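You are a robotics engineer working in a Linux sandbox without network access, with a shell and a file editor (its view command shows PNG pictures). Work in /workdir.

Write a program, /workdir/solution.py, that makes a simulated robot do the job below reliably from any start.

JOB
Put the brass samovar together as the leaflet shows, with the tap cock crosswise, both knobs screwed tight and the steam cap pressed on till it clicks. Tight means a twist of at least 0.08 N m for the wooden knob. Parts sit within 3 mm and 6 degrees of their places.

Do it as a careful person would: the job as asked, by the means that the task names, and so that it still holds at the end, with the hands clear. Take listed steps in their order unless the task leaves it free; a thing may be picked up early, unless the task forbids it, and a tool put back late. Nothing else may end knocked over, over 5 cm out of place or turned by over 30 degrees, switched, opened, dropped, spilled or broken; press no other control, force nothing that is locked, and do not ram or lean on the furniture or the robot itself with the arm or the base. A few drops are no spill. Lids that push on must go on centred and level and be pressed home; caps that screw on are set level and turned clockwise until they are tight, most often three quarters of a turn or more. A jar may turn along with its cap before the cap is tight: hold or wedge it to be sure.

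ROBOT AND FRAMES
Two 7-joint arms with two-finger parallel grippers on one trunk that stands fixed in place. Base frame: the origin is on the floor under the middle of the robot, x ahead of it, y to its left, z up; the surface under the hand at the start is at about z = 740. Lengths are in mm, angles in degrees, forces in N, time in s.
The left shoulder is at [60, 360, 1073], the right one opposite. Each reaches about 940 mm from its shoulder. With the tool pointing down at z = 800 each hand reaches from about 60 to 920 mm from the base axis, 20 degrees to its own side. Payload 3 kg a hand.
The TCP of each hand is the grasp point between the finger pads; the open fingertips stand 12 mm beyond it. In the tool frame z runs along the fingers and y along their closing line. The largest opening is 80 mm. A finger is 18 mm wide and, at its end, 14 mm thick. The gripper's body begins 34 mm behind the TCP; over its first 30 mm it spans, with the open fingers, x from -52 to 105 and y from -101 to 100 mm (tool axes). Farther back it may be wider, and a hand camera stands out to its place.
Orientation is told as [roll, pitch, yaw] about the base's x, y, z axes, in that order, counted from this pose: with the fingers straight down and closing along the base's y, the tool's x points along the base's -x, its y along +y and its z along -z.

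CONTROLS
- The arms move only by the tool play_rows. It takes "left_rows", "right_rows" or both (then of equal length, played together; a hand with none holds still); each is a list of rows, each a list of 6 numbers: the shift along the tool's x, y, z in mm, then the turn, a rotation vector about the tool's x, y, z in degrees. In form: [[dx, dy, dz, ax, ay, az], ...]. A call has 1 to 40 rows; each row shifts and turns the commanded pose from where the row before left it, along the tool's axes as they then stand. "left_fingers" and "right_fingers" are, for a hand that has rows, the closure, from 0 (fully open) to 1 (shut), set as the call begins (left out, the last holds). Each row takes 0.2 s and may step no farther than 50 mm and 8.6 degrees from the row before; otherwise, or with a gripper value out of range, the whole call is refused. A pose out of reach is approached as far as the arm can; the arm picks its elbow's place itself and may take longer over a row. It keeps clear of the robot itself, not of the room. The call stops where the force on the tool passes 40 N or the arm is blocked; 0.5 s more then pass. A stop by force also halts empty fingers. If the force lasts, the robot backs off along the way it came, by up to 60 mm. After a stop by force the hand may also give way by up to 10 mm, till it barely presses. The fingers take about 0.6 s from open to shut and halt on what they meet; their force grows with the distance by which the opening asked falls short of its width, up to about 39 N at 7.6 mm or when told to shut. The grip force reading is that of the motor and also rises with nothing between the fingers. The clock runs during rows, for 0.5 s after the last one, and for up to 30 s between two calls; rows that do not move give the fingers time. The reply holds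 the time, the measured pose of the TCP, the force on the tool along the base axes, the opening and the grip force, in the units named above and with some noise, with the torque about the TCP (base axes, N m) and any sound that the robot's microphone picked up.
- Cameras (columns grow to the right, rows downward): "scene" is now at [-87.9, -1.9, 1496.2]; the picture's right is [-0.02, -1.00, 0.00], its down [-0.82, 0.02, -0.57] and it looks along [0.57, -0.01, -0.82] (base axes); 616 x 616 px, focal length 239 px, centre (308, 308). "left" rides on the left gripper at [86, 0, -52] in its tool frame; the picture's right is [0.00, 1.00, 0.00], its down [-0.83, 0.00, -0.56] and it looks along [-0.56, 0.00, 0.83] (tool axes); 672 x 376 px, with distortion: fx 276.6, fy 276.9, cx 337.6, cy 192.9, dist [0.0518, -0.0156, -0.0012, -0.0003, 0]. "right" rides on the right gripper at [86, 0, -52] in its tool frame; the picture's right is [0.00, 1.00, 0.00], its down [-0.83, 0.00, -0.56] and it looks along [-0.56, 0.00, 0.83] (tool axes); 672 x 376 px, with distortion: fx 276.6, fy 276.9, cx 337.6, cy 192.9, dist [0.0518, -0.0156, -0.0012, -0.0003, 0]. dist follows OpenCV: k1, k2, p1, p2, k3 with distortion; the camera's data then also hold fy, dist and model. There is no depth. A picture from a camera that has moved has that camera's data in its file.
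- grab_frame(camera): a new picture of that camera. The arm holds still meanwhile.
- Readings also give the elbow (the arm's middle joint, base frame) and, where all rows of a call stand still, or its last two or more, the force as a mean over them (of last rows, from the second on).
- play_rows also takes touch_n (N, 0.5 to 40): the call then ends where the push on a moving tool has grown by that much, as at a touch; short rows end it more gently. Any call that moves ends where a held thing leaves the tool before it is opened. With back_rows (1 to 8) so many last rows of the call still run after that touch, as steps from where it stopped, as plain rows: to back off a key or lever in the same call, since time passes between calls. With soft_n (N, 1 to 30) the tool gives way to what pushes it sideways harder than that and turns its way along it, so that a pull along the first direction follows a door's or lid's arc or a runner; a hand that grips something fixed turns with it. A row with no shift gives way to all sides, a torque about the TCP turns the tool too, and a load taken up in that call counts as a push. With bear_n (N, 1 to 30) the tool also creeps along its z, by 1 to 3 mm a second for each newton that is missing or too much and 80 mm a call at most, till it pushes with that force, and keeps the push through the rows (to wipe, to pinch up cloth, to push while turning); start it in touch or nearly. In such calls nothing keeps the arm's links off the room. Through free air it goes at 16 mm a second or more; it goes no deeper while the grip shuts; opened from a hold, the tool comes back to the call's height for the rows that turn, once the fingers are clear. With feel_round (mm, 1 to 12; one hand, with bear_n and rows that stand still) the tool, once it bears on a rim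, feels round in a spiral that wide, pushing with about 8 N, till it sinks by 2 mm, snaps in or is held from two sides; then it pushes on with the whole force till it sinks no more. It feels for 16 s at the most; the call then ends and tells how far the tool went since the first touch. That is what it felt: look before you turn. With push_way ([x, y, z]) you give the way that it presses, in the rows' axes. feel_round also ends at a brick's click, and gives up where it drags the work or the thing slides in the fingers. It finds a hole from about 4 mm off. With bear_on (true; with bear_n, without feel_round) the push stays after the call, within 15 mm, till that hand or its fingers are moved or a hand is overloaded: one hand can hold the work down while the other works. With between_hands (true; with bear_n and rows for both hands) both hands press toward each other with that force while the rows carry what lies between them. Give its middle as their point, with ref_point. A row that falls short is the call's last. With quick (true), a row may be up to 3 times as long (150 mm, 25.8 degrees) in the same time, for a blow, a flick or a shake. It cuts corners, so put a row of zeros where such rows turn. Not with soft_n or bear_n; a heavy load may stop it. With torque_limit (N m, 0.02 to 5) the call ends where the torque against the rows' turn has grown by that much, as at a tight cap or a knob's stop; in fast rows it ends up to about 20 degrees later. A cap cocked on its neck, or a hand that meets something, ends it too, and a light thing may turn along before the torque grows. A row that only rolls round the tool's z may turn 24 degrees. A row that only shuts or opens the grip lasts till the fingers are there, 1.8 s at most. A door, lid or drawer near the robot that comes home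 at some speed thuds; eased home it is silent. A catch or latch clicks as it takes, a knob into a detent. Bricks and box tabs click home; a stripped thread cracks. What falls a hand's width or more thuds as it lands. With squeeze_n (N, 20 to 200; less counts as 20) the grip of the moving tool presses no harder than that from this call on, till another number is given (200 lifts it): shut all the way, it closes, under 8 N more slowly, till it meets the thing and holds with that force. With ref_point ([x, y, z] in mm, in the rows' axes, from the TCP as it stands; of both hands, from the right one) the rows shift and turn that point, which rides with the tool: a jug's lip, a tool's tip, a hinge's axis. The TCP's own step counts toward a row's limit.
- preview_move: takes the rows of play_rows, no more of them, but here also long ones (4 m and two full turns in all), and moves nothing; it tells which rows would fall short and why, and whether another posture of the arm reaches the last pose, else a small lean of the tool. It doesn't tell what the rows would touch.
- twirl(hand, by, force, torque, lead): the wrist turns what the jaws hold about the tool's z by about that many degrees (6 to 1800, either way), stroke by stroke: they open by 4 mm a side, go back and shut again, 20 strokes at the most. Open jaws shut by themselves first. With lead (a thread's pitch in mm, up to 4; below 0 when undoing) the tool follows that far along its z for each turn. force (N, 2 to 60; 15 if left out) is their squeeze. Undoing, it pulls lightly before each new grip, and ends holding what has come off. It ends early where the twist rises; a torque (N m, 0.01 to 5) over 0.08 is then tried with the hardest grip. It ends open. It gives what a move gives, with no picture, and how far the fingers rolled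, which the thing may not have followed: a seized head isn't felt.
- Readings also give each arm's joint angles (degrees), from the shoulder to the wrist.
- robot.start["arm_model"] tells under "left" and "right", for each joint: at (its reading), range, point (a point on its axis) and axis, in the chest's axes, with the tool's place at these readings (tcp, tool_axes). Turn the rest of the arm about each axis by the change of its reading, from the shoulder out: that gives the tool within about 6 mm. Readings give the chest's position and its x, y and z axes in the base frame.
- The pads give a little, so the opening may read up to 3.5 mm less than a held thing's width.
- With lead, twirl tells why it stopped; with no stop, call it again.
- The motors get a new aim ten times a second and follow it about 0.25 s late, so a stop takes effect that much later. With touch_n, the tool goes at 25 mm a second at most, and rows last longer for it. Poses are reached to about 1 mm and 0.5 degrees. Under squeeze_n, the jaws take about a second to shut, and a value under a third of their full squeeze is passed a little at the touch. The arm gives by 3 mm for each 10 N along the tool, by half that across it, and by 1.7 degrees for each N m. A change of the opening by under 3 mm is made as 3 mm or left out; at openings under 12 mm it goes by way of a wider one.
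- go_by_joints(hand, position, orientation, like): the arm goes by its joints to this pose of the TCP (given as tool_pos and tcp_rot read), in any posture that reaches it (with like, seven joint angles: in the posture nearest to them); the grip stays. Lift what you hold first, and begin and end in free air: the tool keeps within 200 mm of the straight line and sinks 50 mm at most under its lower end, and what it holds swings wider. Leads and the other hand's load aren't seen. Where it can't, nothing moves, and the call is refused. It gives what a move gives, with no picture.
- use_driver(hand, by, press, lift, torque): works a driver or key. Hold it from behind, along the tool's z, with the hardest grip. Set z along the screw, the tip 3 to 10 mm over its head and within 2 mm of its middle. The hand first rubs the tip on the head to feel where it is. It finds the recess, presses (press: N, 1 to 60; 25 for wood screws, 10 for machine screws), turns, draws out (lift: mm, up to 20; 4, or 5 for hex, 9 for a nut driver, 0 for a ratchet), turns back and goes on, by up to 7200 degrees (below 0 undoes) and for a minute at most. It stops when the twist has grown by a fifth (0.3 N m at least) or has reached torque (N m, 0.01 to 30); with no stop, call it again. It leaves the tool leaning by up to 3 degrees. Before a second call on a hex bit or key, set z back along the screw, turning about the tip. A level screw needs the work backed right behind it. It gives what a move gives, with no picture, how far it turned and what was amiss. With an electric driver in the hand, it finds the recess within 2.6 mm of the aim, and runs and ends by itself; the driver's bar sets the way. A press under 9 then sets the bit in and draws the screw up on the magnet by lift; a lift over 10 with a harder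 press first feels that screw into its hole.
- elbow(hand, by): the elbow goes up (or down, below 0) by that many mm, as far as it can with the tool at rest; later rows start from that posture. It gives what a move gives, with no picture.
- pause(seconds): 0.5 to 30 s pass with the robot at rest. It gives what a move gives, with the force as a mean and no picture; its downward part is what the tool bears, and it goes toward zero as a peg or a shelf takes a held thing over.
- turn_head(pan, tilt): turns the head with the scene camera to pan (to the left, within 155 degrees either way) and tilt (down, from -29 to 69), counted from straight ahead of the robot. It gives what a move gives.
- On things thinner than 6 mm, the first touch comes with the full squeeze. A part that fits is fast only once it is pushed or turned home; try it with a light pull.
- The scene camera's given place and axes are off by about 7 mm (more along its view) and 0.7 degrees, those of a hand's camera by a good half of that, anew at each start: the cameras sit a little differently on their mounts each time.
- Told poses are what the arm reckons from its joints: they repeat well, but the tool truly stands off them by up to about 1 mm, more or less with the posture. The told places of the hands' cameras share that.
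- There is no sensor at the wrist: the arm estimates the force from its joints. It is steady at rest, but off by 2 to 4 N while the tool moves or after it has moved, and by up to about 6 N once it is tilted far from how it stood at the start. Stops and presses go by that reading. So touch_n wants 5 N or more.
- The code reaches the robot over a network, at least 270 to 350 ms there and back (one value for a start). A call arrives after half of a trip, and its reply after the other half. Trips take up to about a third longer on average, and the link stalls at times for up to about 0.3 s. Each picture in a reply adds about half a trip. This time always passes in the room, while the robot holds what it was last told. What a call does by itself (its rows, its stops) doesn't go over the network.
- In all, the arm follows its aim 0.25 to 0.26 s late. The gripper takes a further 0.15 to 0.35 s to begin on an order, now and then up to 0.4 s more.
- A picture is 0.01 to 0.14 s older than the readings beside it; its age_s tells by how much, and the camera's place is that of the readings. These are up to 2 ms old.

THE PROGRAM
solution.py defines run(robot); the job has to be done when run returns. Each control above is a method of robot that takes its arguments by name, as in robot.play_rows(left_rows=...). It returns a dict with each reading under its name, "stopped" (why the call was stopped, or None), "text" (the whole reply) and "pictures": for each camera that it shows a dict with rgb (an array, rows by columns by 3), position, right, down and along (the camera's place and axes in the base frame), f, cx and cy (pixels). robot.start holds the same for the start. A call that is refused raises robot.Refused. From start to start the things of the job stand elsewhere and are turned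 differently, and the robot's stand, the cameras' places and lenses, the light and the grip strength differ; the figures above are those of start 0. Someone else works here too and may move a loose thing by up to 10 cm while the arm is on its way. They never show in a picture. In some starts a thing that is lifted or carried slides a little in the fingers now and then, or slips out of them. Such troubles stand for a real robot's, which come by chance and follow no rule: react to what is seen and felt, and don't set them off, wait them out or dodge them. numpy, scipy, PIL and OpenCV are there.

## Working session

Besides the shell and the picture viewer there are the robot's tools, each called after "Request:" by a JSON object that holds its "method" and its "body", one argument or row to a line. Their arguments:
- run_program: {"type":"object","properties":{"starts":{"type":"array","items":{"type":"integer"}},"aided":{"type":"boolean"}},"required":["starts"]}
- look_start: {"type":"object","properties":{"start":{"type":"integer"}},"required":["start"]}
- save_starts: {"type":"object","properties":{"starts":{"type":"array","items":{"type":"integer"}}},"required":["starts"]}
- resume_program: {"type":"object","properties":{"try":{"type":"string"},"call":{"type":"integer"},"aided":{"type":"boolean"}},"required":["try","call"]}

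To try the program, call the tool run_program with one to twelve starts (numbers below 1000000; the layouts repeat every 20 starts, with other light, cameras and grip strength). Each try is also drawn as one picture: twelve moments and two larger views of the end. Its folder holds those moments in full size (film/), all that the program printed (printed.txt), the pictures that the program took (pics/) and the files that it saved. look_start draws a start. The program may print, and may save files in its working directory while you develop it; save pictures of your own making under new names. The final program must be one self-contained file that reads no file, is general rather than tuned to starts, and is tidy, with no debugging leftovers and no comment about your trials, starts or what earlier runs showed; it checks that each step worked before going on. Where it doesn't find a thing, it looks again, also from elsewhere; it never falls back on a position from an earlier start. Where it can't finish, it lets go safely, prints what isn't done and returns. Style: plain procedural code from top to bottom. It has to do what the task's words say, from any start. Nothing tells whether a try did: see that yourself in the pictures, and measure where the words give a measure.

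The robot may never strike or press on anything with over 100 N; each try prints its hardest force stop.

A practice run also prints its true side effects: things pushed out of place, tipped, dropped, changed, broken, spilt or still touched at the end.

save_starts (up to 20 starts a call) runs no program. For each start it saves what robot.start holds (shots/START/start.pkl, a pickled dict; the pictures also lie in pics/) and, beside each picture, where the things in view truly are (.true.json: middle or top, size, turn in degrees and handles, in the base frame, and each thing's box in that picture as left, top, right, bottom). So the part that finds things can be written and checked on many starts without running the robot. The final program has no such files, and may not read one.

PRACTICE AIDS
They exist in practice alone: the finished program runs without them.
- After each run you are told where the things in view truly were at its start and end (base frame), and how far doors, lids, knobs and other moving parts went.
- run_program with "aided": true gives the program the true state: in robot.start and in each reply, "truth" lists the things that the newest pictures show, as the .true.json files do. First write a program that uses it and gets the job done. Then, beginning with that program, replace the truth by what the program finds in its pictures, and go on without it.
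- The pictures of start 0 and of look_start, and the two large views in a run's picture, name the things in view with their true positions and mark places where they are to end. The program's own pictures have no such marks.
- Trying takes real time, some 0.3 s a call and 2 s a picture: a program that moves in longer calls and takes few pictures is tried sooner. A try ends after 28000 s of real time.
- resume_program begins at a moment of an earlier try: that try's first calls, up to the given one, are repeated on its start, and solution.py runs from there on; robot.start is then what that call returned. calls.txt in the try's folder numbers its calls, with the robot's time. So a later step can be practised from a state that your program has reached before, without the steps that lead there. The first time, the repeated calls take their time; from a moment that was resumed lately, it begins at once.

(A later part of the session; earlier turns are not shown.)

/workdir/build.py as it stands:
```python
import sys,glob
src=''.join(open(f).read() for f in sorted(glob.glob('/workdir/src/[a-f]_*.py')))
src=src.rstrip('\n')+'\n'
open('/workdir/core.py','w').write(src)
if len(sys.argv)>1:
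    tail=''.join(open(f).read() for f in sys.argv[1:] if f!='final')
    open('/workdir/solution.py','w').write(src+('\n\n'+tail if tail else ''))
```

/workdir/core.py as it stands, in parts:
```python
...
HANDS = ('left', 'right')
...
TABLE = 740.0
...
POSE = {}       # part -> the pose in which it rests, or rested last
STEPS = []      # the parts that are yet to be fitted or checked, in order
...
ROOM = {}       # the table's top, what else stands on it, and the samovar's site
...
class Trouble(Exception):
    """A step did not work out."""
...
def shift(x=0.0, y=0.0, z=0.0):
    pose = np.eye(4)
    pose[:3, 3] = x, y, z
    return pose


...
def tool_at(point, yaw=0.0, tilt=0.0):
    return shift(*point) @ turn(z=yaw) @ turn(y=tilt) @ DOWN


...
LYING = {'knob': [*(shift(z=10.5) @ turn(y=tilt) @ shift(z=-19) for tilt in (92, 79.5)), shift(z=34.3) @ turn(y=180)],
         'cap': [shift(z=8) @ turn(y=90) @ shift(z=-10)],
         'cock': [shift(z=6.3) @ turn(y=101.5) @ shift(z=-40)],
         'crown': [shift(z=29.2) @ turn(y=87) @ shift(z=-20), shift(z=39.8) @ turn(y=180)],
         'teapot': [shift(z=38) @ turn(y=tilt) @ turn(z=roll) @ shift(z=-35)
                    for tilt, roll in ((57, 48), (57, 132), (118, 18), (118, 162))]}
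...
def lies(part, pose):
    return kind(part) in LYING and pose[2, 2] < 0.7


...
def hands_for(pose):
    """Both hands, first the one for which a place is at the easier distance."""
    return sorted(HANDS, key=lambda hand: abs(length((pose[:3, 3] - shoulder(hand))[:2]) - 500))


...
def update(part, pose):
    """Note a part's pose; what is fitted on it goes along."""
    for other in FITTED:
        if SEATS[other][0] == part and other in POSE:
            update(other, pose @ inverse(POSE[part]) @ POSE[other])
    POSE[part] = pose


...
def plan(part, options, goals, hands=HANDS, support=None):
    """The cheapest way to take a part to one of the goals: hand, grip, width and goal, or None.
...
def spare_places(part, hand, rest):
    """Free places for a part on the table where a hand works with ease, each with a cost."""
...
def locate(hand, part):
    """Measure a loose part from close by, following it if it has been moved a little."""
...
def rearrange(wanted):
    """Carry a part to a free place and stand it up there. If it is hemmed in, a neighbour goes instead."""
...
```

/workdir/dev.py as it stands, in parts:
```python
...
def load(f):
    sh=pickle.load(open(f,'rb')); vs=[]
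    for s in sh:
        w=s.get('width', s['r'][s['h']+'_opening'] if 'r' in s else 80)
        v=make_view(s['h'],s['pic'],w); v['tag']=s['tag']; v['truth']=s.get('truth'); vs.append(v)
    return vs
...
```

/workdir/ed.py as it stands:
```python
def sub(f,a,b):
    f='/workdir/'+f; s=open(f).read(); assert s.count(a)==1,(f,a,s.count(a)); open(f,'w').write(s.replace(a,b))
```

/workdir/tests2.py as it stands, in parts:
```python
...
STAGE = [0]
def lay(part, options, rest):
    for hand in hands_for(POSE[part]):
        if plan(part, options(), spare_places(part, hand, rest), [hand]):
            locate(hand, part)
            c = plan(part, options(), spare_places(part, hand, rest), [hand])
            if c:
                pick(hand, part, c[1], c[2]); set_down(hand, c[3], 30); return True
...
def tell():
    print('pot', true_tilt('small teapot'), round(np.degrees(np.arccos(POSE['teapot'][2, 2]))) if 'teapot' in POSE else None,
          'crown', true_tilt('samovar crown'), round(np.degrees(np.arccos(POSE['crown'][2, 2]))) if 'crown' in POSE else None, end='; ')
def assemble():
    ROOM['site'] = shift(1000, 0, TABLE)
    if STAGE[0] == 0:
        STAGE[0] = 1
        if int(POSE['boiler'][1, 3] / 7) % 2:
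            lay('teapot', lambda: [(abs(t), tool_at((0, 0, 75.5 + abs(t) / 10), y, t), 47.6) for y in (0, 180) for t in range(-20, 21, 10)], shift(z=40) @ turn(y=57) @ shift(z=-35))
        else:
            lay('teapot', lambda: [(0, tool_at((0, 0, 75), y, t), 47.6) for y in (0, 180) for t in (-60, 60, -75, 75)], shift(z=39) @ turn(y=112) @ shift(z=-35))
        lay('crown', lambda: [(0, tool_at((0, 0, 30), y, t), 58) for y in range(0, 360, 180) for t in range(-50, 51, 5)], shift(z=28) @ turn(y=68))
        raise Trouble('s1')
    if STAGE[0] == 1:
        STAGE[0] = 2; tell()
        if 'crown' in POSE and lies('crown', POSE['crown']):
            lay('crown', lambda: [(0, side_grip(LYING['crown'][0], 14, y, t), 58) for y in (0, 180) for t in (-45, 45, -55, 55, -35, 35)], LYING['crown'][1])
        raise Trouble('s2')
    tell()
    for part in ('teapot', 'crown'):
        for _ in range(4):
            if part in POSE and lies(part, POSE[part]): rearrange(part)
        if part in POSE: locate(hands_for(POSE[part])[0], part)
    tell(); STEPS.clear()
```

Request:
{"method": "run_program", "body": {
  "starts": [140,141,142,145,152,137,139,127,131,134],
  "aided": true
}}

```text
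start 140: the program ran to its end; ended at 372 s after 134 calls; force stops 0; side effects: none; picture: runs/023_start140/film.png
truly, at the start (base frame, mm): samovar foot middle [729.0, 130.0, 771.0], turned -100.0 degrees; fire grate middle [490.0, 236.0, 753.0], turned 172.0 degrees; samovar boiler middle [723.0, 479.0, 824.0], turned -147.0 degrees; tap cock middle [450.0, 130.0, 769.0], turned -25.0 degrees; samovar lid middle [683.0, -153.0, 754.0], turned -3.0 degrees; samovar crown middle [539.0, 109.0, 760.0], turned 60.0 degrees; small teapot middle [555.0, -382.0, 776.0], turned 58.0 degrees; small teapot lid middle [685.0, -398.0, 755.0], turned -121.0 degrees; wooden knob middle [619.0, 240.0, 751.0], turned 30.0 degrees; wooden knob middle [748.0, 16.0, 751.0], turned 44.0 degrees
truly, at the end (base frame, mm): samovar foot middle [729.0, 130.0, 771.0], turned -100.0 degrees; fire grate middle [490.0, 236.0, 753.0], turned 172.0 degrees; samovar boiler middle [723.0, 479.0, 824.0], turned -147.0 degrees; tap cock middle [450.0, 130.0, 769.0], turned -25.0 degrees; samovar lid middle [683.0, -153.0, 754.0], turned -3.0 degrees; samovar crown middle [519.0, -20.0, 760.0], turned -142.0 degrees; small teapot middle [555.0, -382.0, 776.0], turned 58.0 degrees; small teapot lid middle [685.0, -398.0, 755.0], turned -121.0 degrees; wooden knob middle [619.0, 240.0, 751.0], turned 30.0 degrees; wooden knob middle [748.0, 16.0, 751.0], turned 44.0 degrees
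s1
pot [0] 0 crown [87] 87; s2
pot [0] 0 crown [87] 87; pot [0] 0 crown [0] 0; the samovar is put together
END 0 371.4 real 506

start 141: the program ran to its end; ended at 423 s after 156 calls; force stops 0; side effects: none; picture: runs/023_start141/film.png
truly, at the start (base frame, mm): samovar foot middle [683.0, 185.0, 771.0], turned -78.0 degrees; fire grate middle [409.0, 247.0, 753.0], turned -98.0 degrees; samovar boiler middle [595.0, 399.0, 824.0], turned 0.0 degrees; tap cock middle [560.0, 208.0, 769.0], turned -22.0 degrees; samovar lid middle [639.0, -93.0, 754.0], turned -28.0 degrees; samovar crown middle [405.0, -229.0, 760.0], turned 45.0 degrees; small teapot middle [543.0, -286.0, 776.0], turned -76.0 degrees; small teapot lid middle [474.0, -94.0, 755.0], turned 53.0 degrees; wooden knob middle [552.0, 119.0, 751.0], turned 126.0 degrees; wooden knob middle [474.0, 110.0, 751.0], turned 162.0 degrees; steam cap middle [442.0, 422.0, 748.0], turned -25.0 degrees; leaflet middle [889.0, -39.0, 873.0], turned -93.0 degrees
truly, at the end (base frame, mm): samovar foot middle [683.0, 185.0, 771.0], turned -78.0 degrees; fire grate middle [409.0, 247.0, 753.0], turned -98.0 degrees; samovar boiler middle [595.0, 399.0, 824.0], turned 0.0 degrees; tap cock middle [560.0, 208.0, 769.0], turned -22.0 degrees; samovar lid middle [639.0, -93.0, 754.0], turned -28.0 degrees; samovar crown middle [520.0, 21.0, 760.0], turned -31.0 degrees; small teapot middle [560.0, -280.0, 776.0], turned 102.0 degrees; small teapot lid middle [474.0, -94.0, 755.0], turned 53.0 degrees; wooden knob middle [552.0, 119.0, 751.0], turned 126.0 degrees; wooden knob middle [474.0, 110.0, 751.0], turned 162.0 degrees; steam cap middle [442.0, 422.0, 748.0], turned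 -25.0 degrees
s1
pot [0] 0 crown [87] 87; s2
pot [0] 0 crown [87] 87; pot [0] 0 crown [0] 0; the samovar is put together
END 0 423.2 real 566

start 142: the program ran to its end; ended at 360 s after 131 calls; force stops 0; side effects: none; picture: runs/023_start142/film.png
truly, at the start (base frame, mm): samovar foot middle [812.0, 178.0, 771.0], turned 163.0 degrees; fire grate middle [606.0, 233.0, 753.0], turned -91.0 degrees; samovar boiler middle [841.0, 454.0, 824.0], turned 160.0 degrees; tap cock middle [654.0, 534.0, 769.0], turned 170.0 degrees; samovar lid middle [757.0, -45.0, 754.0], turned 98.0 degrees; samovar crown middle [862.0, -237.0, 760.0], turned 1.0 degrees; small teapot middle [657.0, -255.0, 776.0], turned -172.0 degrees; small teapot lid middle [560.0, 0.0, 755.0], turned 152.0 degrees; wooden knob middle [566.0, 417.0, 751.0], turned 59.0 degrees; wooden knob middle [531.0, -158.0, 751.0], turned 102.0 degrees; steam cap middle [641.0, -35.0, 748.0], turned 86.0 degrees; leaflet middle [1057.0, -149.0, 873.0], turned -92.0 degrees
truly, at the end (base frame, mm): samovar foot middle [812.0, 178.0, 771.0], turned 163.0 degrees; fire grate middle [606.0, 233.0, 753.0], turned -91.0 degrees; samovar boiler middle [841.0, 454.0, 824.0], turned 160.0 degrees; tap cock middle [654.0, 534.0, 769.0], turned 170.0 degrees; samovar lid middle [757.0, -45.0, 754.0], turned 98.0 degrees; samovar crown middle [600.0, 122.0, 760.0], turned 96.0 degrees; small teapot middle [657.0, -255.0, 776.0], turned -172.0 degrees; small teapot lid middle [560.0, 0.0, 755.0], turned 152.0 degrees; wooden knob middle [566.0, 417.0, 751.0], turned 59.0 degrees; wooden knob middle [531.0, -158.0, 751.0], turned 102.0 degrees; steam cap middle [641.0, -35.0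, 748.0], turned 86.0 degrees
s1
pot [0] 0 crown [87] 87; s2
pot [0] 0 crown [87] 87; pot [0] 0 crown [0] 0; the samovar is put together
END 0 359.9 real 508

start 145: the program ran to its end; ended at 359 s after 131 calls; force stops 0; side effects: none; picture: runs/023_start145/film.png
truly, at the start (base frame, mm): samovar foot middle [591.0, -18.0, 771.0], turned -70.0 degrees; fire grate middle [414.0, 101.0, 753.0], turned -60.0 degrees; samovar boiler middle [677.0, 256.0, 824.0], turned -170.0 degrees; tap cock middle [375.0, 176.0, 769.0], turned -138.0 degrees; samovar lid middle [534.0, -245.0, 754.0], turned -90.0 degrees; samovar crown middle [423.0, -443.0, 760.0], turned 152.0 degrees; small teapot middle [366.0, -246.0, 776.0], turned -87.0 degrees; small teapot lid middle [586.0, -473.0, 755.0], turned -121.0 degrees; wooden knob middle [458.0, -9.0, 751.0], turned -149.0 degrees; wooden knob middle [323.0, 67.0, 751.0], turned 23.0 degrees; leaflet middle [819.0, -259.0, 873.0], turned -86.0 degrees
truly, at the end (base frame, mm): samovar foot middle [591.0, -18.0, 771.0], turned -70.0 degrees; fire grate middle [414.0, 101.0, 753.0], turned -60.0 degrees; samovar boiler middle [677.0, 256.0, 824.0], turned -170.0 degrees; tap cock middle [375.0, 176.0, 769.0], turned -138.0 degrees; samovar lid middle [534.0, -245.0, 754.0], turned -90.0 degrees; samovar crown middle [541.0, 440.0, 760.0], turned 132.0 degrees; small teapot middle [366.0, -246.0, 776.0], turned -87.0 degrees; small teapot lid middle [586.0, -473.0, 755.0], turned -121.0 degrees; wooden knob middle [458.0, -9.0, 751.0], turned -149.0 degrees; wooden knob middle [323.0, 67.0, 751.0], turned 23.0 degrees
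s1
pot [0] 0 crown [87] 87; s2
pot [0] 0 crown [87] 87; pot [0] 0 crown [0] 0; the samovar is put together
END 0 359.3 real 521

start 152: the program ran to its end; ended at 459 s after 161 calls; force stops 0; side effects: none; picture: runs/023_start152/film.png
truly, at the start (base frame, mm): samovar foot middle [736.0, -18.0, 771.0], turned -104.0 degrees; fire grate middle [557.0, 188.0, 753.0], turned 4.0 degrees; samovar boiler middle [876.0, 272.0, 824.0], turned 54.0 degrees; tap cock middle [494.0, 279.0, 769.0], turned -22.0 degrees; samovar lid middle [701.0, -229.0, 754.0], turned -174.0 degrees; samovar crown middle [495.0, -273.0, 760.0], turned -134.0 degrees; small teapot middle [510.0, -457.0, 776.0], turned 156.0 degrees; small teapot lid middle [699.0, -381.0, 755.0], turned 29.0 degrees; wooden knob middle [826.0, -170.0, 751.0], turned -46.0 degrees; wooden knob middle [528.0, -354.0, 751.0], turned 151.0 degrees; steam cap middle [642.0, 327.0, 748.0], turned -148.0 degrees
truly, at the end (base frame, mm): samovar foot middle [736.0, -18.0, 771.0], turned -104.0 degrees; fire grate middle [557.0, 188.0, 753.0], turned 4.0 degrees; samovar boiler middle [876.0, 272.0, 824.0], turned 54.0 degrees; tap cock middle [494.0, 279.0, 769.0], turned -22.0 degrees; samovar lid middle [701.0, -229.0, 754.0], turned -174.0 degrees; samovar crown middle [541.0, -19.0, 760.0], turned -29.0 degrees; small teapot middle [573.0, -386.0, 776.0], turned 92.0 degrees; small teapot lid middle [699.0, -381.0, 755.0], turned 29.0 degrees; wooden knob middle [826.0, -170.0, 751.0], turned -46.0 degrees; wooden knob middle [532.0, -344.0, 750.0], turned 50.0 degrees; steam cap middle [642.0, 327.0, 748.0], turned -148.0 degrees
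s1
pot [0] 0 crown [87] 87; s2
pot [0] 0 crown [87] 180; pot [0] 0 crown [0] 0; the samovar is put together
END 0 459.2 real 591

start 137: the program ran to its end; ended at 397 s after 145 calls; force stops 0; side effects: none; picture: runs/023_start137/film.png
truly, at the start (base frame, mm): samovar foot middle [784.0, 10.0, 771.0], turned 166.0 degrees; fire grate middle [505.0, -99.0, 753.0], turned -124.0 degrees; samovar boiler middle [737.0, 249.0, 824.0], turned 7.0 degrees; tap cock middle [548.0, 176.0, 769.0], turned 168.0 degrees; samovar lid middle [765.0, -191.0, 754.0], turned -103.0 degrees; samovar crown middle [612.0, -504.0, 760.0], turned 172.0 degrees; small teapot middle [781.0, -483.0, 776.0], turned -17.0 degrees; small teapot lid middle [538.0, -323.0, 755.0], turned 74.0 degrees; wooden knob middle [575.0, -217.0, 751.0], turned -115.0 degrees; wooden knob middle [502.0, -245.0, 751.0], turned -137.0 degrees; steam cap middle [537.0, 232.0, 748.0], turned 153.0 degrees; leaflet middle [978.0, -346.0, 873.0], turned -89.0 degrees
truly, at the end (base frame, mm): samovar foot middle [784.0, 10.0, 771.0], turned 166.0 degrees; fire grate middle [505.0, -99.0, 753.0], turned -124.0 degrees; samovar boiler middle [737.0, 249.0, 824.0], turned 7.0 degrees; tap cock middle [548.0, 176.0, 769.0], turned 168.0 degrees; samovar lid middle [765.0, -191.0, 754.0], turned -103.0 degrees; samovar crown middle [561.0, 41.0, 760.0], turned 142.0 degrees; small teapot middle [781.0, -483.0, 776.0], turned -17.0 degrees; small teapot lid middle [538.0, -323.0, 755.0], turned 74.0 degrees; wooden knob middle [575.0, -217.0, 751.0], turned -115.0 degrees; wooden knob middle [502.0, -245.0, 751.0], turned -137.0 degrees
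s1
pot [0] 0 crown [87] 87; s2
pot [0] 0 crown [180] 180; pot [0] 0 crown [0] 0; the samovar is put together
END 0 396.4 real 576

start 139: the program ran to its end; ended at 490 s after 171 calls; force stops 0; side effects: none; picture: runs/023_start139/film.png
truly, at the start (base frame, mm): samovar foot middle [630.0, 94.0, 771.0], turned -10.0 degrees; fire grate middle [404.0, 221.0, 753.0], turned -23.0 degrees; samovar boiler middle [784.0, 344.0, 824.0], turned 98.0 degrees; tap cock middle [486.0, 502.0, 769.0], turned -119.0 degrees; samovar lid middle [666.0, -154.0, 754.0], turned 177.0 degrees; samovar crown middle [517.0, -36.0, 760.0], turned 99.0 degrees; small teapot middle [436.0, -232.0, 776.0], turned 119.0 degrees; small teapot lid middle [586.0, -321.0, 755.0], turned 127.0 degrees; wooden knob middle [541.0, -138.0, 751.0], turned -123.0 degrees; wooden knob middle [482.0, 70.0, 751.0], turned 175.0 degrees; steam cap middle [437.0, 46.0, 748.0], turned -4.0 degrees; leaflet middle [878.0, -135.0, 873.0], turned -91.0 degrees
truly, at the end (base frame, mm): samovar foot middle [630.0, 94.0, 771.0], turned -10.0 degrees; fire grate middle [404.0, 221.0, 753.0], turned -23.0 degrees; samovar boiler middle [784.0, 344.0, 824.0], turned 98.0 degrees; tap cock middle [486.0, 502.0, 769.0], turned -119.0 degrees; samovar lid middle [666.0, -154.0, 754.0], turned 177.0 degrees; samovar crown middle [422.0, -82.0, 760.0], turned -151.0 degrees; small teapot middle [523.0, -309.0, 776.0], turned -116.0 degrees; small teapot lid middle [586.0, -321.0, 755.0], turned 127.0 degrees; wooden knob middle [541.0, -138.0, 751.0], turned -123.0 degrees; wooden knob middle [482.0, 70.0, 751.0], turned 175.0 degrees; steam cap middle [437.0, 46.0,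 748.0], turned -4.0 degrees
s1
pot [0] 0 crown [87] 87; s2
pot [0] 0 crown [180] 180; pot [0] 0 crown [0] 0; the samovar is put together
END 0 489.7 real 608

start 127: the program ran to its end; ended at 413 s after 147 calls; force stops 0; side effects: none; picture: runs/023_start127/film.png
truly, at the start (base frame, mm): samovar foot middle [621.0, 104.0, 771.0], turned -80.0 degrees; fire grate middle [330.0, 418.0, 753.0], turned -108.0 degrees; samovar boiler middle [510.0, 331.0, 824.0], turned -92.0 degrees; tap cock middle [501.0, 564.0, 769.0], turned -171.0 degrees; samovar lid middle [656.0, -276.0, 754.0], turned 1.0 degrees; samovar crown middle [411.0, -62.0, 760.0], turned -10.0 degrees; small teapot middle [444.0, -395.0, 776.0], turned -120.0 degrees; small teapot lid middle [418.0, -197.0, 755.0], turned 66.0 degrees; wooden knob middle [533.0, -14.0, 751.0], turned 108.0 degrees; wooden knob middle [585.0, -42.0, 751.0], turned 45.0 degrees; steam cap middle [410.0, 84.0, 748.0], turned -176.0 degrees; leaflet middle [860.0, -170.0, 873.0], turned -92.0 degrees
truly, at the end (base frame, mm): samovar foot middle [621.0, 104.0, 771.0], turned -80.0 degrees; fire grate middle [330.0, 418.0, 753.0], turned -108.0 degrees; samovar boiler middle [510.0, 331.0, 824.0], turned -92.0 degrees; tap cock middle [501.0, 564.0, 769.0], turned -171.0 degrees; samovar lid middle [656.0, -276.0, 754.0], turned 1.0 degrees; samovar crown middle [421.0, -60.0, 760.0], turned 87.0 degrees; small teapot middle [444.0, -395.0, 776.0], turned -120.0 degrees; small teapot lid middle [418.0, -197.0, 755.0], turned 66.0 degrees; wooden knob middle [533.0, -14.0, 751.0], turned 108.0 degrees; wooden knob middle [585.0, -42.0, 751.0], turned 45.0 degrees; steam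 cap middle [410.0, 84.0, 748.0], turned -176.0 degrees
s1
pot [0] 0 crown [87] 87; s2
pot [0] 0 crown [180] 180; pot [0] 0 crown [0] 0; the samovar is put together
END 0 412.6 real 557

start 131: the program ran to its end; ended at 429 s after 147 calls; force stops 0; side effects: none; picture: runs/023_start131/film.png
truly, at the start (base frame, mm): samovar foot middle [636.0, 84.0, 771.0], turned 63.0 degrees; fire grate middle [472.0, -9.0, 753.0], turned -1.0 degrees; samovar boiler middle [628.0, 390.0, 824.0], turned -91.0 degrees; tap cock middle [517.0, 101.0, 769.0], turned -97.0 degrees; samovar lid middle [716.0, -129.0, 754.0], turned -27.0 degrees; samovar crown middle [466.0, -114.0, 760.0], turned 118.0 degrees; small teapot middle [562.0, -430.0, 776.0], turned 101.0 degrees; small teapot lid middle [566.0, -241.0, 755.0], turned 14.0 degrees; wooden knob middle [590.0, -43.0, 751.0], turned -95.0 degrees; wooden knob middle [598.0, -313.0, 751.0], turned 178.0 degrees; steam cap middle [461.0, -244.0, 748.0], turned 152.0 degrees
truly, at the end (base frame, mm): samovar foot middle [636.0, 84.0, 771.0], turned 63.0 degrees; fire grate middle [472.0, -9.0, 753.0], turned -1.0 degrees; samovar boiler middle [628.0, 390.0, 824.0], turned -91.0 degrees; tap cock middle [517.0, 101.0, 769.0], turned -97.0 degrees; samovar lid middle [716.0, -129.0, 754.0], turned -27.0 degrees; samovar crown middle [500.0, -141.0, 760.0], turned -67.0 degrees; small teapot middle [562.0, -430.0, 776.0], turned 101.0 degrees; small teapot lid middle [566.0, -241.0, 755.0], turned 14.0 degrees; wooden knob middle [590.0, -43.0, 751.0], turned -95.0 degrees; wooden knob middle [598.0, -313.0, 751.0], turned 178.0 degrees; steam cap middle [461.0, -244.0, 748.0],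 turned 152.0 degrees
s1
pot [0] 0 crown [87] 87; s2
pot [0] 0 crown [180] 180; pot [0] 0 crown [0] 0; the samovar is put together
END 0 429.1 real 593

start 134: the program ran to its end; ended at 447 s after 146 calls; force stops 0; side effects: none; picture: runs/023_start134/film.png
truly, at the start (base frame, mm): samovar foot middle [702.0, 154.0, 771.0], turned -170.0 degrees; fire grate middle [502.0, 241.0, 753.0], turned 59.0 degrees; samovar boiler middle [777.0, 441.0, 824.0], turned 124.0 degrees; tap cock middle [495.0, 520.0, 769.0], turned 166.0 degrees; samovar lid middle [674.0, -86.0, 754.0], turned 100.0 degrees; samovar crown middle [482.0, 72.0, 760.0], turned 98.0 degrees; small teapot middle [484.0, -273.0, 776.0], turned -73.0 degrees; small teapot lid middle [619.0, -296.0, 755.0], turned -161.0 degrees; wooden knob middle [537.0, -60.0, 751.0], turned 80.0 degrees; wooden knob middle [425.0, 234.0, 751.0], turned 36.0 degrees; steam cap middle [570.0, 396.0, 748.0], turned -160.0 degrees; leaflet middle [950.0, -166.0, 873.0], turned -96.0 degrees
truly, at the end (base frame, mm): samovar foot middle [702.0, 154.0, 771.0], turned -170.0 degrees; fire grate middle [502.0, 241.0, 753.0], turned 59.0 degrees; samovar boiler middle [777.0, 441.0, 824.0], turned 124.0 degrees; tap cock middle [495.0, 520.0, 769.0], turned 166.0 degrees; samovar lid middle [674.0, -86.0, 754.0], turned 100.0 degrees; samovar crown middle [461.0, 59.0, 760.0], turned 179.0 degrees; small teapot middle [484.0, -273.0, 776.0], turned -73.0 degrees; small teapot lid middle [604.0, -369.0, 755.0], turned -159.0 degrees; wooden knob middle [537.0, -60.0, 751.0], turned 80.0 degrees; wooden knob middle [425.0, 234.0, 751.0], turned 36.0 degrees
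s1
pot [0] 0 crown [87] 87; s2
pot [0] 0 crown [87] 180; pot [0] 0 crown [0] 0; the samovar is put together
END 0 446.9 real 564
```

```bash
cd /workdir; python3 - <<'E'
from ed import sub
s=open('tests2.py').read()
a=s.index("def assemble():"); 
s=s[:a]+'''def assemble():
    ROOM['site'] = shift(1000, 0, TABLE)
    if STAGE[0] == 0:
        STAGE[0] = 1; k = int(POSE['boiler'][1, 3] / 7) % 4; rest = LYING['teapot'][k]; roll = (48, 132, 18, 162)[k]
        if k < 2: print(k, lay('teapot', lambda: [(abs(t), tool_at((0, 0, 75.5 + abs(t) / 10), y - roll, t), 47.6) for y in (0, 180) for t in range(-20, 21, 10)], rest), end=' ')
        else: print(k, lay('teapot', lambda: [(0, tool_at((0, 0, 74.5), y - roll, t), 47.6) for y in (0, 180) for t in (-60, 60, -50, 50)], rest), end=' ')
        raise Trouble('s1')
    tell()
    for part in ('teapot',):
        for _ in range(4):
            if part in POSE and lies(part, POSE[part]): rearrange(part)
        if part in POSE: locate(hands_for(POSE[part])[0], part)
    tell(); STEPS.clear()
'''
open('tests2.py','w').write(s)
E
python3 build.py tail.py tests2.py && python3 -c "import solution"; cat > t23.py <<'E'
from dev import *
for run in ('140','141','142','145','152','137','139','127','131','134'):
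    R,P=pickle.load(open(f'runs/023_start{run}/room.pkl','rb')); ROOM.update(R); POSE.clear(); POSE.update(P); out=[]
    for k in (0,2):
        rest = LYING['teapot'][k]; roll = (48, 132, 18, 162)[k]
        o=[(abs(t), tool_at((0, 0, 75.5 + abs(t) / 10), y - roll, t), 47.6) for y in (0, 180) for t in range(-20, 21, 10)] if k<2 else [(0, tool_at((0, 0, 74.5), y - roll, t), 47.6) for y in (0, 180) for t in (-60, 60, -50, 50)]
        out.append([bool(plan('teapot',o,spare_places('teapot',h,rest),[h])) for h in HANDS])
    print(run,int(POSE['boiler'][1, 3] / 7) % 4,out)
E
python3 t23.py
```

```text
140 3 [[False, True], [False, False]]
141 2 [[True, True], [False, False]]
142 3 [[False, True], [False, False]]
145 3 [[True, True], [False, False]]
152 2 [[False, True], [False, False]]
137 1 [[False, False], [False, False]]
139 0 [[False, True], [False, False]]
127 3 [[False, True], [False, False]]
131 3 [[False, True], [False, False]]
134 3 [[True, True], [False, False]]
```

```bash
cd /workdir; sed -i "s/if STAGE\[0\] == 0:/if STAGE[0] == 0 and 'teapot' in POSE and not lies('teapot', POSE['teapot']):/; s|/ 7) % 4;|/ 7) % 2;|" tests2.py; python3 build.py tail.py tests2.py && python3 -c "import solution"; tail -3 runs/022_start141/calls.txt | cut -c1-150
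```

```text
135 336.4 s grab_frame
136 338.4 s play_rows
137 340.7 s pause
```

Request:
{"method": "run_program", "body": {
  "starts": [141,142,145,152,139,131],
  "aided": true
}}

```text
start 141: the program ran to its end; ended at 560 s after 188 calls; force stops 0; side effects: none; picture: runs/024_start141/film.png
truly, at the start (base frame, mm): samovar foot middle [683.0, 185.0, 771.0], turned -78.0 degrees; fire grate middle [409.0, 247.0, 753.0], turned -98.0 degrees; samovar boiler middle [595.0, 399.0, 824.0], turned 0.0 degrees; tap cock middle [560.0, 208.0, 769.0], turned -22.0 degrees; samovar lid middle [639.0, -93.0, 754.0], turned -28.0 degrees; samovar crown middle [405.0, -229.0, 760.0], turned 45.0 degrees; small teapot middle [543.0, -286.0, 776.0], turned -76.0 degrees; small teapot lid middle [474.0, -94.0, 755.0], turned 53.0 degrees; wooden knob middle [552.0, 119.0, 751.0], turned 126.0 degrees; wooden knob middle [474.0, 110.0, 751.0], turned 162.0 degrees; steam cap middle [442.0, 422.0, 748.0], turned -25.0 degrees; leaflet middle [889.0, -39.0, 873.0], turned -93.0 degrees
truly, at the end (base frame, mm): samovar foot middle [683.0, 185.0, 771.0], turned -78.0 degrees; fire grate middle [409.0, 247.0, 753.0], turned -98.0 degrees; samovar boiler middle [595.0, 399.0, 824.0], turned 0.0 degrees; tap cock middle [560.0, 208.0, 769.0], turned -22.0 degrees; samovar lid middle [639.0, -93.0, 754.0], turned -28.0 degrees; samovar crown middle [405.0, -229.0, 760.0], turned 45.0 degrees; small teapot middle [661.0, -318.0, 777.0], turned -168.0 degrees; small teapot lid middle [474.0, -94.0, 755.0], turned 53.0 degrees; wooden knob middle [552.0, 119.0, 751.0], turned 126.0 degrees; wooden knob middle [474.0, 110.0, 751.0],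 turned 162.0 degrees; steam cap middle [442.0, 422.0, 748.0], turned -25.0 degrees
0 True s1
pot [59] 57 crown [0] 0; the teapot is no longer where it was seen
pot [57] 57 crown [0] 0; the teapot is no longer where it was seen
pot [57] 57 crown [0] 0; the teapot is no longer where it was seen
pot [57] 57 crown [0] 0; the teapot is no longer where it was seen
pot [57] 57 crown [0] 0; the teapot is no longer where it was seen
not done: grate, boiler, cock, lid, knob 1, knob 2, cap, crown, teapot, teapot lid
END 13 559.4 real 630

start 142: the program ran to its end; ended at 587 s after 188 calls; force stops 0; side effects: none; picture: runs/024_start142/film.png
truly, at the start (base frame, mm): samovar foot middle [812.0, 178.0, 771.0], turned 163.0 degrees; fire grate middle [606.0, 233.0, 753.0], turned -91.0 degrees; samovar boiler middle [841.0, 454.0, 824.0], turned 160.0 degrees; tap cock middle [654.0, 534.0, 769.0], turned 170.0 degrees; samovar lid middle [757.0, -45.0, 754.0], turned 98.0 degrees; samovar crown middle [862.0, -237.0, 760.0], turned 1.0 degrees; small teapot middle [657.0, -255.0, 776.0], turned -172.0 degrees; small teapot lid middle [560.0, 0.0, 755.0], turned 152.0 degrees; wooden knob middle [566.0, 417.0, 751.0], turned 59.0 degrees; wooden knob middle [531.0, -158.0, 751.0], turned 102.0 degrees; steam cap middle [641.0, -35.0, 748.0], turned 86.0 degrees; leaflet middle [1057.0, -149.0, 873.0], turned -92.0 degrees
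truly, at the end (base frame, mm): samovar foot middle [812.0, 178.0, 771.0], turned 163.0 degrees; fire grate middle [606.0, 233.0, 753.0], turned -91.0 degrees; samovar boiler middle [841.0, 454.0, 824.0], turned 160.0 degrees; tap cock middle [654.0, 534.0, 769.0], turned 170.0 degrees; samovar lid middle [757.0, -45.0, 754.0], turned 98.0 degrees; samovar crown middle [862.0, -237.0, 760.0], turned 1.0 degrees; small teapot middle [546.0, -307.0, 777.0], turned -11.0 degrees; small teapot lid middle [560.0, 0.0, 755.0], turned 152.0 degrees; wooden knob middle [566.0, 417.0, 751.0], turned 59.0 degrees; wooden knob middle [531.0, -158.0, 751.0], turned 102.0 degrees; steam cap middle [641.0, -35.0, 748.0], turned 86.0 degrees
1 True s1
pot [57] 57 crown [0] 0; the teapot is no longer where it was seen
pot [57] 57 crown [0] 0; the teapot is no longer where it was seen
pot [57] 57 crown [0] 0; the teapot is no longer where it was seen
pot [57] 57 crown [0] 0; the teapot is no longer where it was seen
pot [57] 57 crown [0] 0; the teapot is no longer where it was seen
not done: grate, boiler, cock, lid, knob 1, knob 2, cap, crown, teapot, teapot lid
END 13 586.9 real 662

start 145: the program ran to its end; ended at 182 s after 62 calls; force stops 0; side effects: none; picture: runs/024_start145/film.png
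truly, at the start (base frame, mm): samovar foot middle [591.0, -18.0, 771.0], turned -70.0 degrees; fire grate middle [414.0, 101.0, 753.0], turned -60.0 degrees; samovar boiler middle [677.0, 256.0, 824.0], turned -170.0 degrees; tap cock middle [375.0, 176.0, 769.0], turned -138.0 degrees; samovar lid middle [534.0, -245.0, 754.0], turned -90.0 degrees; samovar crown middle [423.0, -443.0, 760.0], turned 152.0 degrees; small teapot middle [366.0, -246.0, 776.0], turned -87.0 degrees; small teapot lid middle [586.0, -473.0, 755.0], turned -121.0 degrees; wooden knob middle [458.0, -9.0, 751.0], turned -149.0 degrees; wooden knob middle [323.0, 67.0, 751.0], turned 23.0 degrees; leaflet middle [819.0, -259.0, 873.0], turned -86.0 degrees
truly, at the end (base frame, mm): samovar foot middle [591.0, -18.0, 771.0], turned -70.0 degrees; fire grate middle [414.0, 101.0, 753.0], turned -60.0 degrees; samovar boiler middle [677.0, 256.0, 824.0], turned -170.0 degrees; tap cock middle [375.0, 176.0, 769.0], turned -138.0 degrees; samovar lid middle [534.0, -245.0, 754.0], turned -90.0 degrees; samovar crown middle [423.0, -443.0, 760.0], turned 152.0 degrees; small teapot middle [366.0, -246.0, 776.0], turned -87.0 degrees; small teapot lid middle [586.0, -473.0, 755.0], turned -121.0 degrees; wooden knob middle [458.0, -9.0, 751.0], turned -149.0 degrees; wooden knob middle [323.0, 67.0, 751.0], turned 23.0 degrees; steam cap middle [328.0, -1.0, 748.0], turned 125.0 degrees
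1 None s1
pot [0] 0 crown [0] 0; pot [0] 0 crown [0] 0; the samovar is put together
END 0 182.0 real 227

start 152: the program ran to its end; ended at 570 s after 189 calls; force stops 0; side effects: none; picture: runs/024_start152/film.png
truly, at the start (base frame, mm): samovar foot middle [736.0, -18.0, 771.0], turned -104.0 degrees; fire grate middle [557.0, 188.0, 753.0], turned 4.0 degrees; samovar boiler middle [876.0, 272.0, 824.0], turned 54.0 degrees; tap cock middle [494.0, 279.0, 769.0], turned -22.0 degrees; samovar lid middle [701.0, -229.0, 754.0], turned -174.0 degrees; samovar crown middle [495.0, -273.0, 760.0], turned -134.0 degrees; small teapot middle [510.0, -457.0, 776.0], turned 156.0 degrees; small teapot lid middle [699.0, -381.0, 755.0], turned 29.0 degrees; wooden knob middle [826.0, -170.0, 751.0], turned -46.0 degrees; wooden knob middle [528.0, -354.0, 751.0], turned 151.0 degrees; steam cap middle [642.0, 327.0, 748.0], turned -148.0 degrees
truly, at the end (base frame, mm): samovar foot middle [736.0, -18.0, 771.0], turned -104.0 degrees; fire grate middle [557.0, 188.0, 753.0], turned 4.0 degrees; samovar boiler middle [876.0, 272.0, 824.0], turned 54.0 degrees; tap cock middle [494.0, 279.0, 769.0], turned -22.0 degrees; samovar lid middle [701.0, -229.0, 754.0], turned -174.0 degrees; samovar crown middle [495.0, -273.0, 760.0], turned -134.0 degrees; small teapot middle [696.0, -508.0, 777.0], turned 164.0 degrees; small teapot lid middle [699.0, -381.0, 755.0], turned 29.0 degrees; wooden knob middle [826.0, -170.0, 751.0], turned -46.0 degrees; wooden knob middle [528.0, -354.0, 751.0], turned 151.0 degrees; steam cap middle [642.0, 327.0, 748.0], turned -148.0 degrees
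0 True s1
pot [57] 57 crown [0] 0; the teapot is no longer where it was seen
pot [57] 57 crown [0] 0; the teapot is no longer where it was seen
pot [57] 57 crown [0] 0; the teapot is no longer where it was seen
pot [57] 57 crown [0] 0; the teapot is no longer where it was seen
pot [57] 57 crown [0] 0; the teapot is no longer where it was seen
not done: grate, boiler, cock, lid, knob 1, knob 2, cap, crown, teapot, teapot lid
END 13 569.9 real 622

start 139: the program ran to its end; ended at 196 s after 68 calls; force stops 0; side effects: none; picture: runs/024_start139/film.png
truly, at the start (base frame, mm): samovar foot middle [630.0, 94.0, 771.0], turned -10.0 degrees; fire grate middle [404.0, 221.0, 753.0], turned -23.0 degrees; samovar boiler middle [784.0, 344.0, 824.0], turned 98.0 degrees; tap cock middle [486.0, 502.0, 769.0], turned -119.0 degrees; samovar lid middle [666.0, -154.0, 754.0], turned 177.0 degrees; samovar crown middle [517.0, -36.0, 760.0], turned 99.0 degrees; small teapot middle [436.0, -232.0, 776.0], turned 119.0 degrees; small teapot lid middle [586.0, -321.0, 755.0], turned 127.0 degrees; wooden knob middle [541.0, -138.0, 751.0], turned -123.0 degrees; wooden knob middle [482.0, 70.0, 751.0], turned 175.0 degrees; steam cap middle [437.0, 46.0, 748.0], turned -4.0 degrees; leaflet middle [878.0, -135.0, 873.0], turned -91.0 degrees
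truly, at the end (base frame, mm): samovar foot middle [630.0, 94.0, 771.0], turned -10.0 degrees; fire grate middle [404.0, 221.0, 753.0], turned -23.0 degrees; samovar boiler middle [784.0, 344.0, 824.0], turned 98.0 degrees; tap cock middle [486.0, 502.0, 769.0], turned -119.0 degrees; samovar lid middle [666.0, -154.0, 754.0], turned 177.0 degrees; samovar crown middle [517.0, -36.0, 760.0], turned 99.0 degrees; small teapot middle [427.0, -316.0, 776.0], turned 118.0 degrees; small teapot lid middle [586.0, -321.0, 755.0], turned 127.0 degrees; wooden knob middle [541.0, -138.0, 751.0], turned -123.0 degrees; wooden knob middle [482.0, 70.0, 751.0], turned 175.0 degrees; steam cap middle [437.0, 46.0, 748.0], turned -4.0 degrees
the teapot is no longer where it was seen
pot [0] 0 crown [0] 0; pot [0] 0 crown [0] 0; the samovar is put together
END 0 196.2 real 244

start 131: the program ran to its end; ended at 761 s after 242 calls; force stops 2, the hardest at 72 N; side effects: none; picture: runs/024_start131/film.png
truly, at the start (base frame, mm): samovar foot middle [636.0, 84.0, 771.0], turned 63.0 degrees; fire grate middle [472.0, -9.0, 753.0], turned -1.0 degrees; samovar boiler middle [628.0, 390.0, 824.0], turned -91.0 degrees; tap cock middle [517.0, 101.0, 769.0], turned -97.0 degrees; samovar lid middle [716.0, -129.0, 754.0], turned -27.0 degrees; samovar crown middle [466.0, -114.0, 760.0], turned 118.0 degrees; small teapot middle [562.0, -430.0, 776.0], turned 101.0 degrees; small teapot lid middle [566.0, -241.0, 755.0], turned 14.0 degrees; wooden knob middle [590.0, -43.0, 751.0], turned -95.0 degrees; wooden knob middle [598.0, -313.0, 751.0], turned 178.0 degrees; steam cap middle [461.0, -244.0, 748.0], turned 152.0 degrees
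truly, at the end (base frame, mm): samovar foot middle [636.0, 84.0, 771.0], turned 63.0 degrees; fire grate middle [472.0, -9.0, 753.0], turned -1.0 degrees; samovar boiler middle [628.0, 390.0, 824.0], turned -91.0 degrees; tap cock middle [517.0, 101.0, 769.0], turned -97.0 degrees; samovar lid middle [716.0, -129.0, 754.0], turned -27.0 degrees; samovar crown middle [466.0, -114.0, 760.0], turned 118.0 degrees; small teapot middle [484.0, -407.0, 778.0], turned -42.0 degrees; small teapot lid middle [566.0, -241.0, 755.0], turned 14.0 degrees; wooden knob middle [590.0, -43.0, 751.0], turned -95.0 degrees; wooden knob middle [540.0, 241.0, 757.0], turned 30.0 degrees; steam cap middle [461.0, -244.0, 748.0], turned 152.0 degrees
1 True s1
pot [59] 57 crown [0] 0; the teapot is no longer where it was seen
pot [57] 57 crown [0] 0; the teapot is no longer where it was seen
pot [57] 57 crown [0] 0; the right hand was stopped on its way (stopped in row 24 (right hand): the force on the tool passed its limit at 59 N (the readings are from after the stop); the commanded pose is now the measured one)
pot [59] 57 crown [0] 0; the right hand was stopped on its way (stopped in row 25 (right hand): the force on the tool passed its limit at 72 N (the readings are from after the stop); the commanded pose is now the measured one)
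pot [56] 57 crown [0] 0; the teapot is no longer where it was seen
pot [59] 57 crown [0] 0; pot [59] 57 crown [0] 0; the samovar is put together
END 0 760.5 real 793
```

Request:
{"method": "resume_program", "body": {
  "try": "022_start141",
  "call": 135,
  "aided": true
}}

```text
start 141: the program ran to its end; ended at 535 s after 71 calls; force stops 0; side effects: csam crown was dropped, not set down; csam grate was dropped, not set down; csam pot was dropped, not set down; csam lid was dropped, not set down; picture: runs/025_start141/film.png
truly, at the start (base frame, mm): samovar foot middle [683.0, 185.0, 771.0], turned -78.0 degrees; fire grate middle [409.0, 247.0, 753.0], turned -98.0 degrees; samovar boiler middle [595.0, 399.0, 824.0], turned 0.0 degrees; tap cock middle [560.0, 208.0, 769.0], turned -22.0 degrees; samovar lid middle [639.0, -93.0, 754.0], turned -28.0 degrees; samovar crown middle [405.0, -229.0, 760.0], turned 45.0 degrees; small teapot middle [543.0, -286.0, 776.0], turned -76.0 degrees; small teapot lid middle [474.0, -94.0, 755.0], turned 53.0 degrees; wooden knob middle [552.0, 119.0, 751.0], turned 126.0 degrees; wooden knob middle [474.0, 110.0, 751.0], turned 162.0 degrees; steam cap middle [442.0, 422.0, 748.0], turned -25.0 degrees; leaflet middle [889.0, -39.0, 873.0], turned -93.0 degrees
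truly, at the end (base frame, mm): samovar foot middle [683.0, 185.0, 771.0], turned -78.0 degrees; fire grate middle [472.0, 315.0, 753.0], turned -38.0 degrees; samovar boiler middle [595.0, 399.0, 824.0], turned 0.0 degrees; tap cock middle [560.0, 208.0, 769.0], turned -22.0 degrees; samovar lid middle [461.0, -272.0, 754.0], turned -29.0 degrees; samovar crown middle [452.0, -420.0, 760.0], turned 45.0 degrees; small teapot middle [639.0, 16.0, 776.0], turned 90.0 degrees; small teapot lid middle [522.0, -44.0, 755.0], turned 53.0 degrees; wooden knob middle [552.0, 119.0, 751.0], turned 126.0 degrees; wooden knob middle [474.0, 110.0, 751.0], turned 162.0 degrees; steam cap middle [442.0, 422.0, 748.0], turned -25.0 degrees
pot [118] 118 crown [0] 0; pot [0] 0 crown [0] 0; the samovar is put together
END 0 535.2 real 183
```

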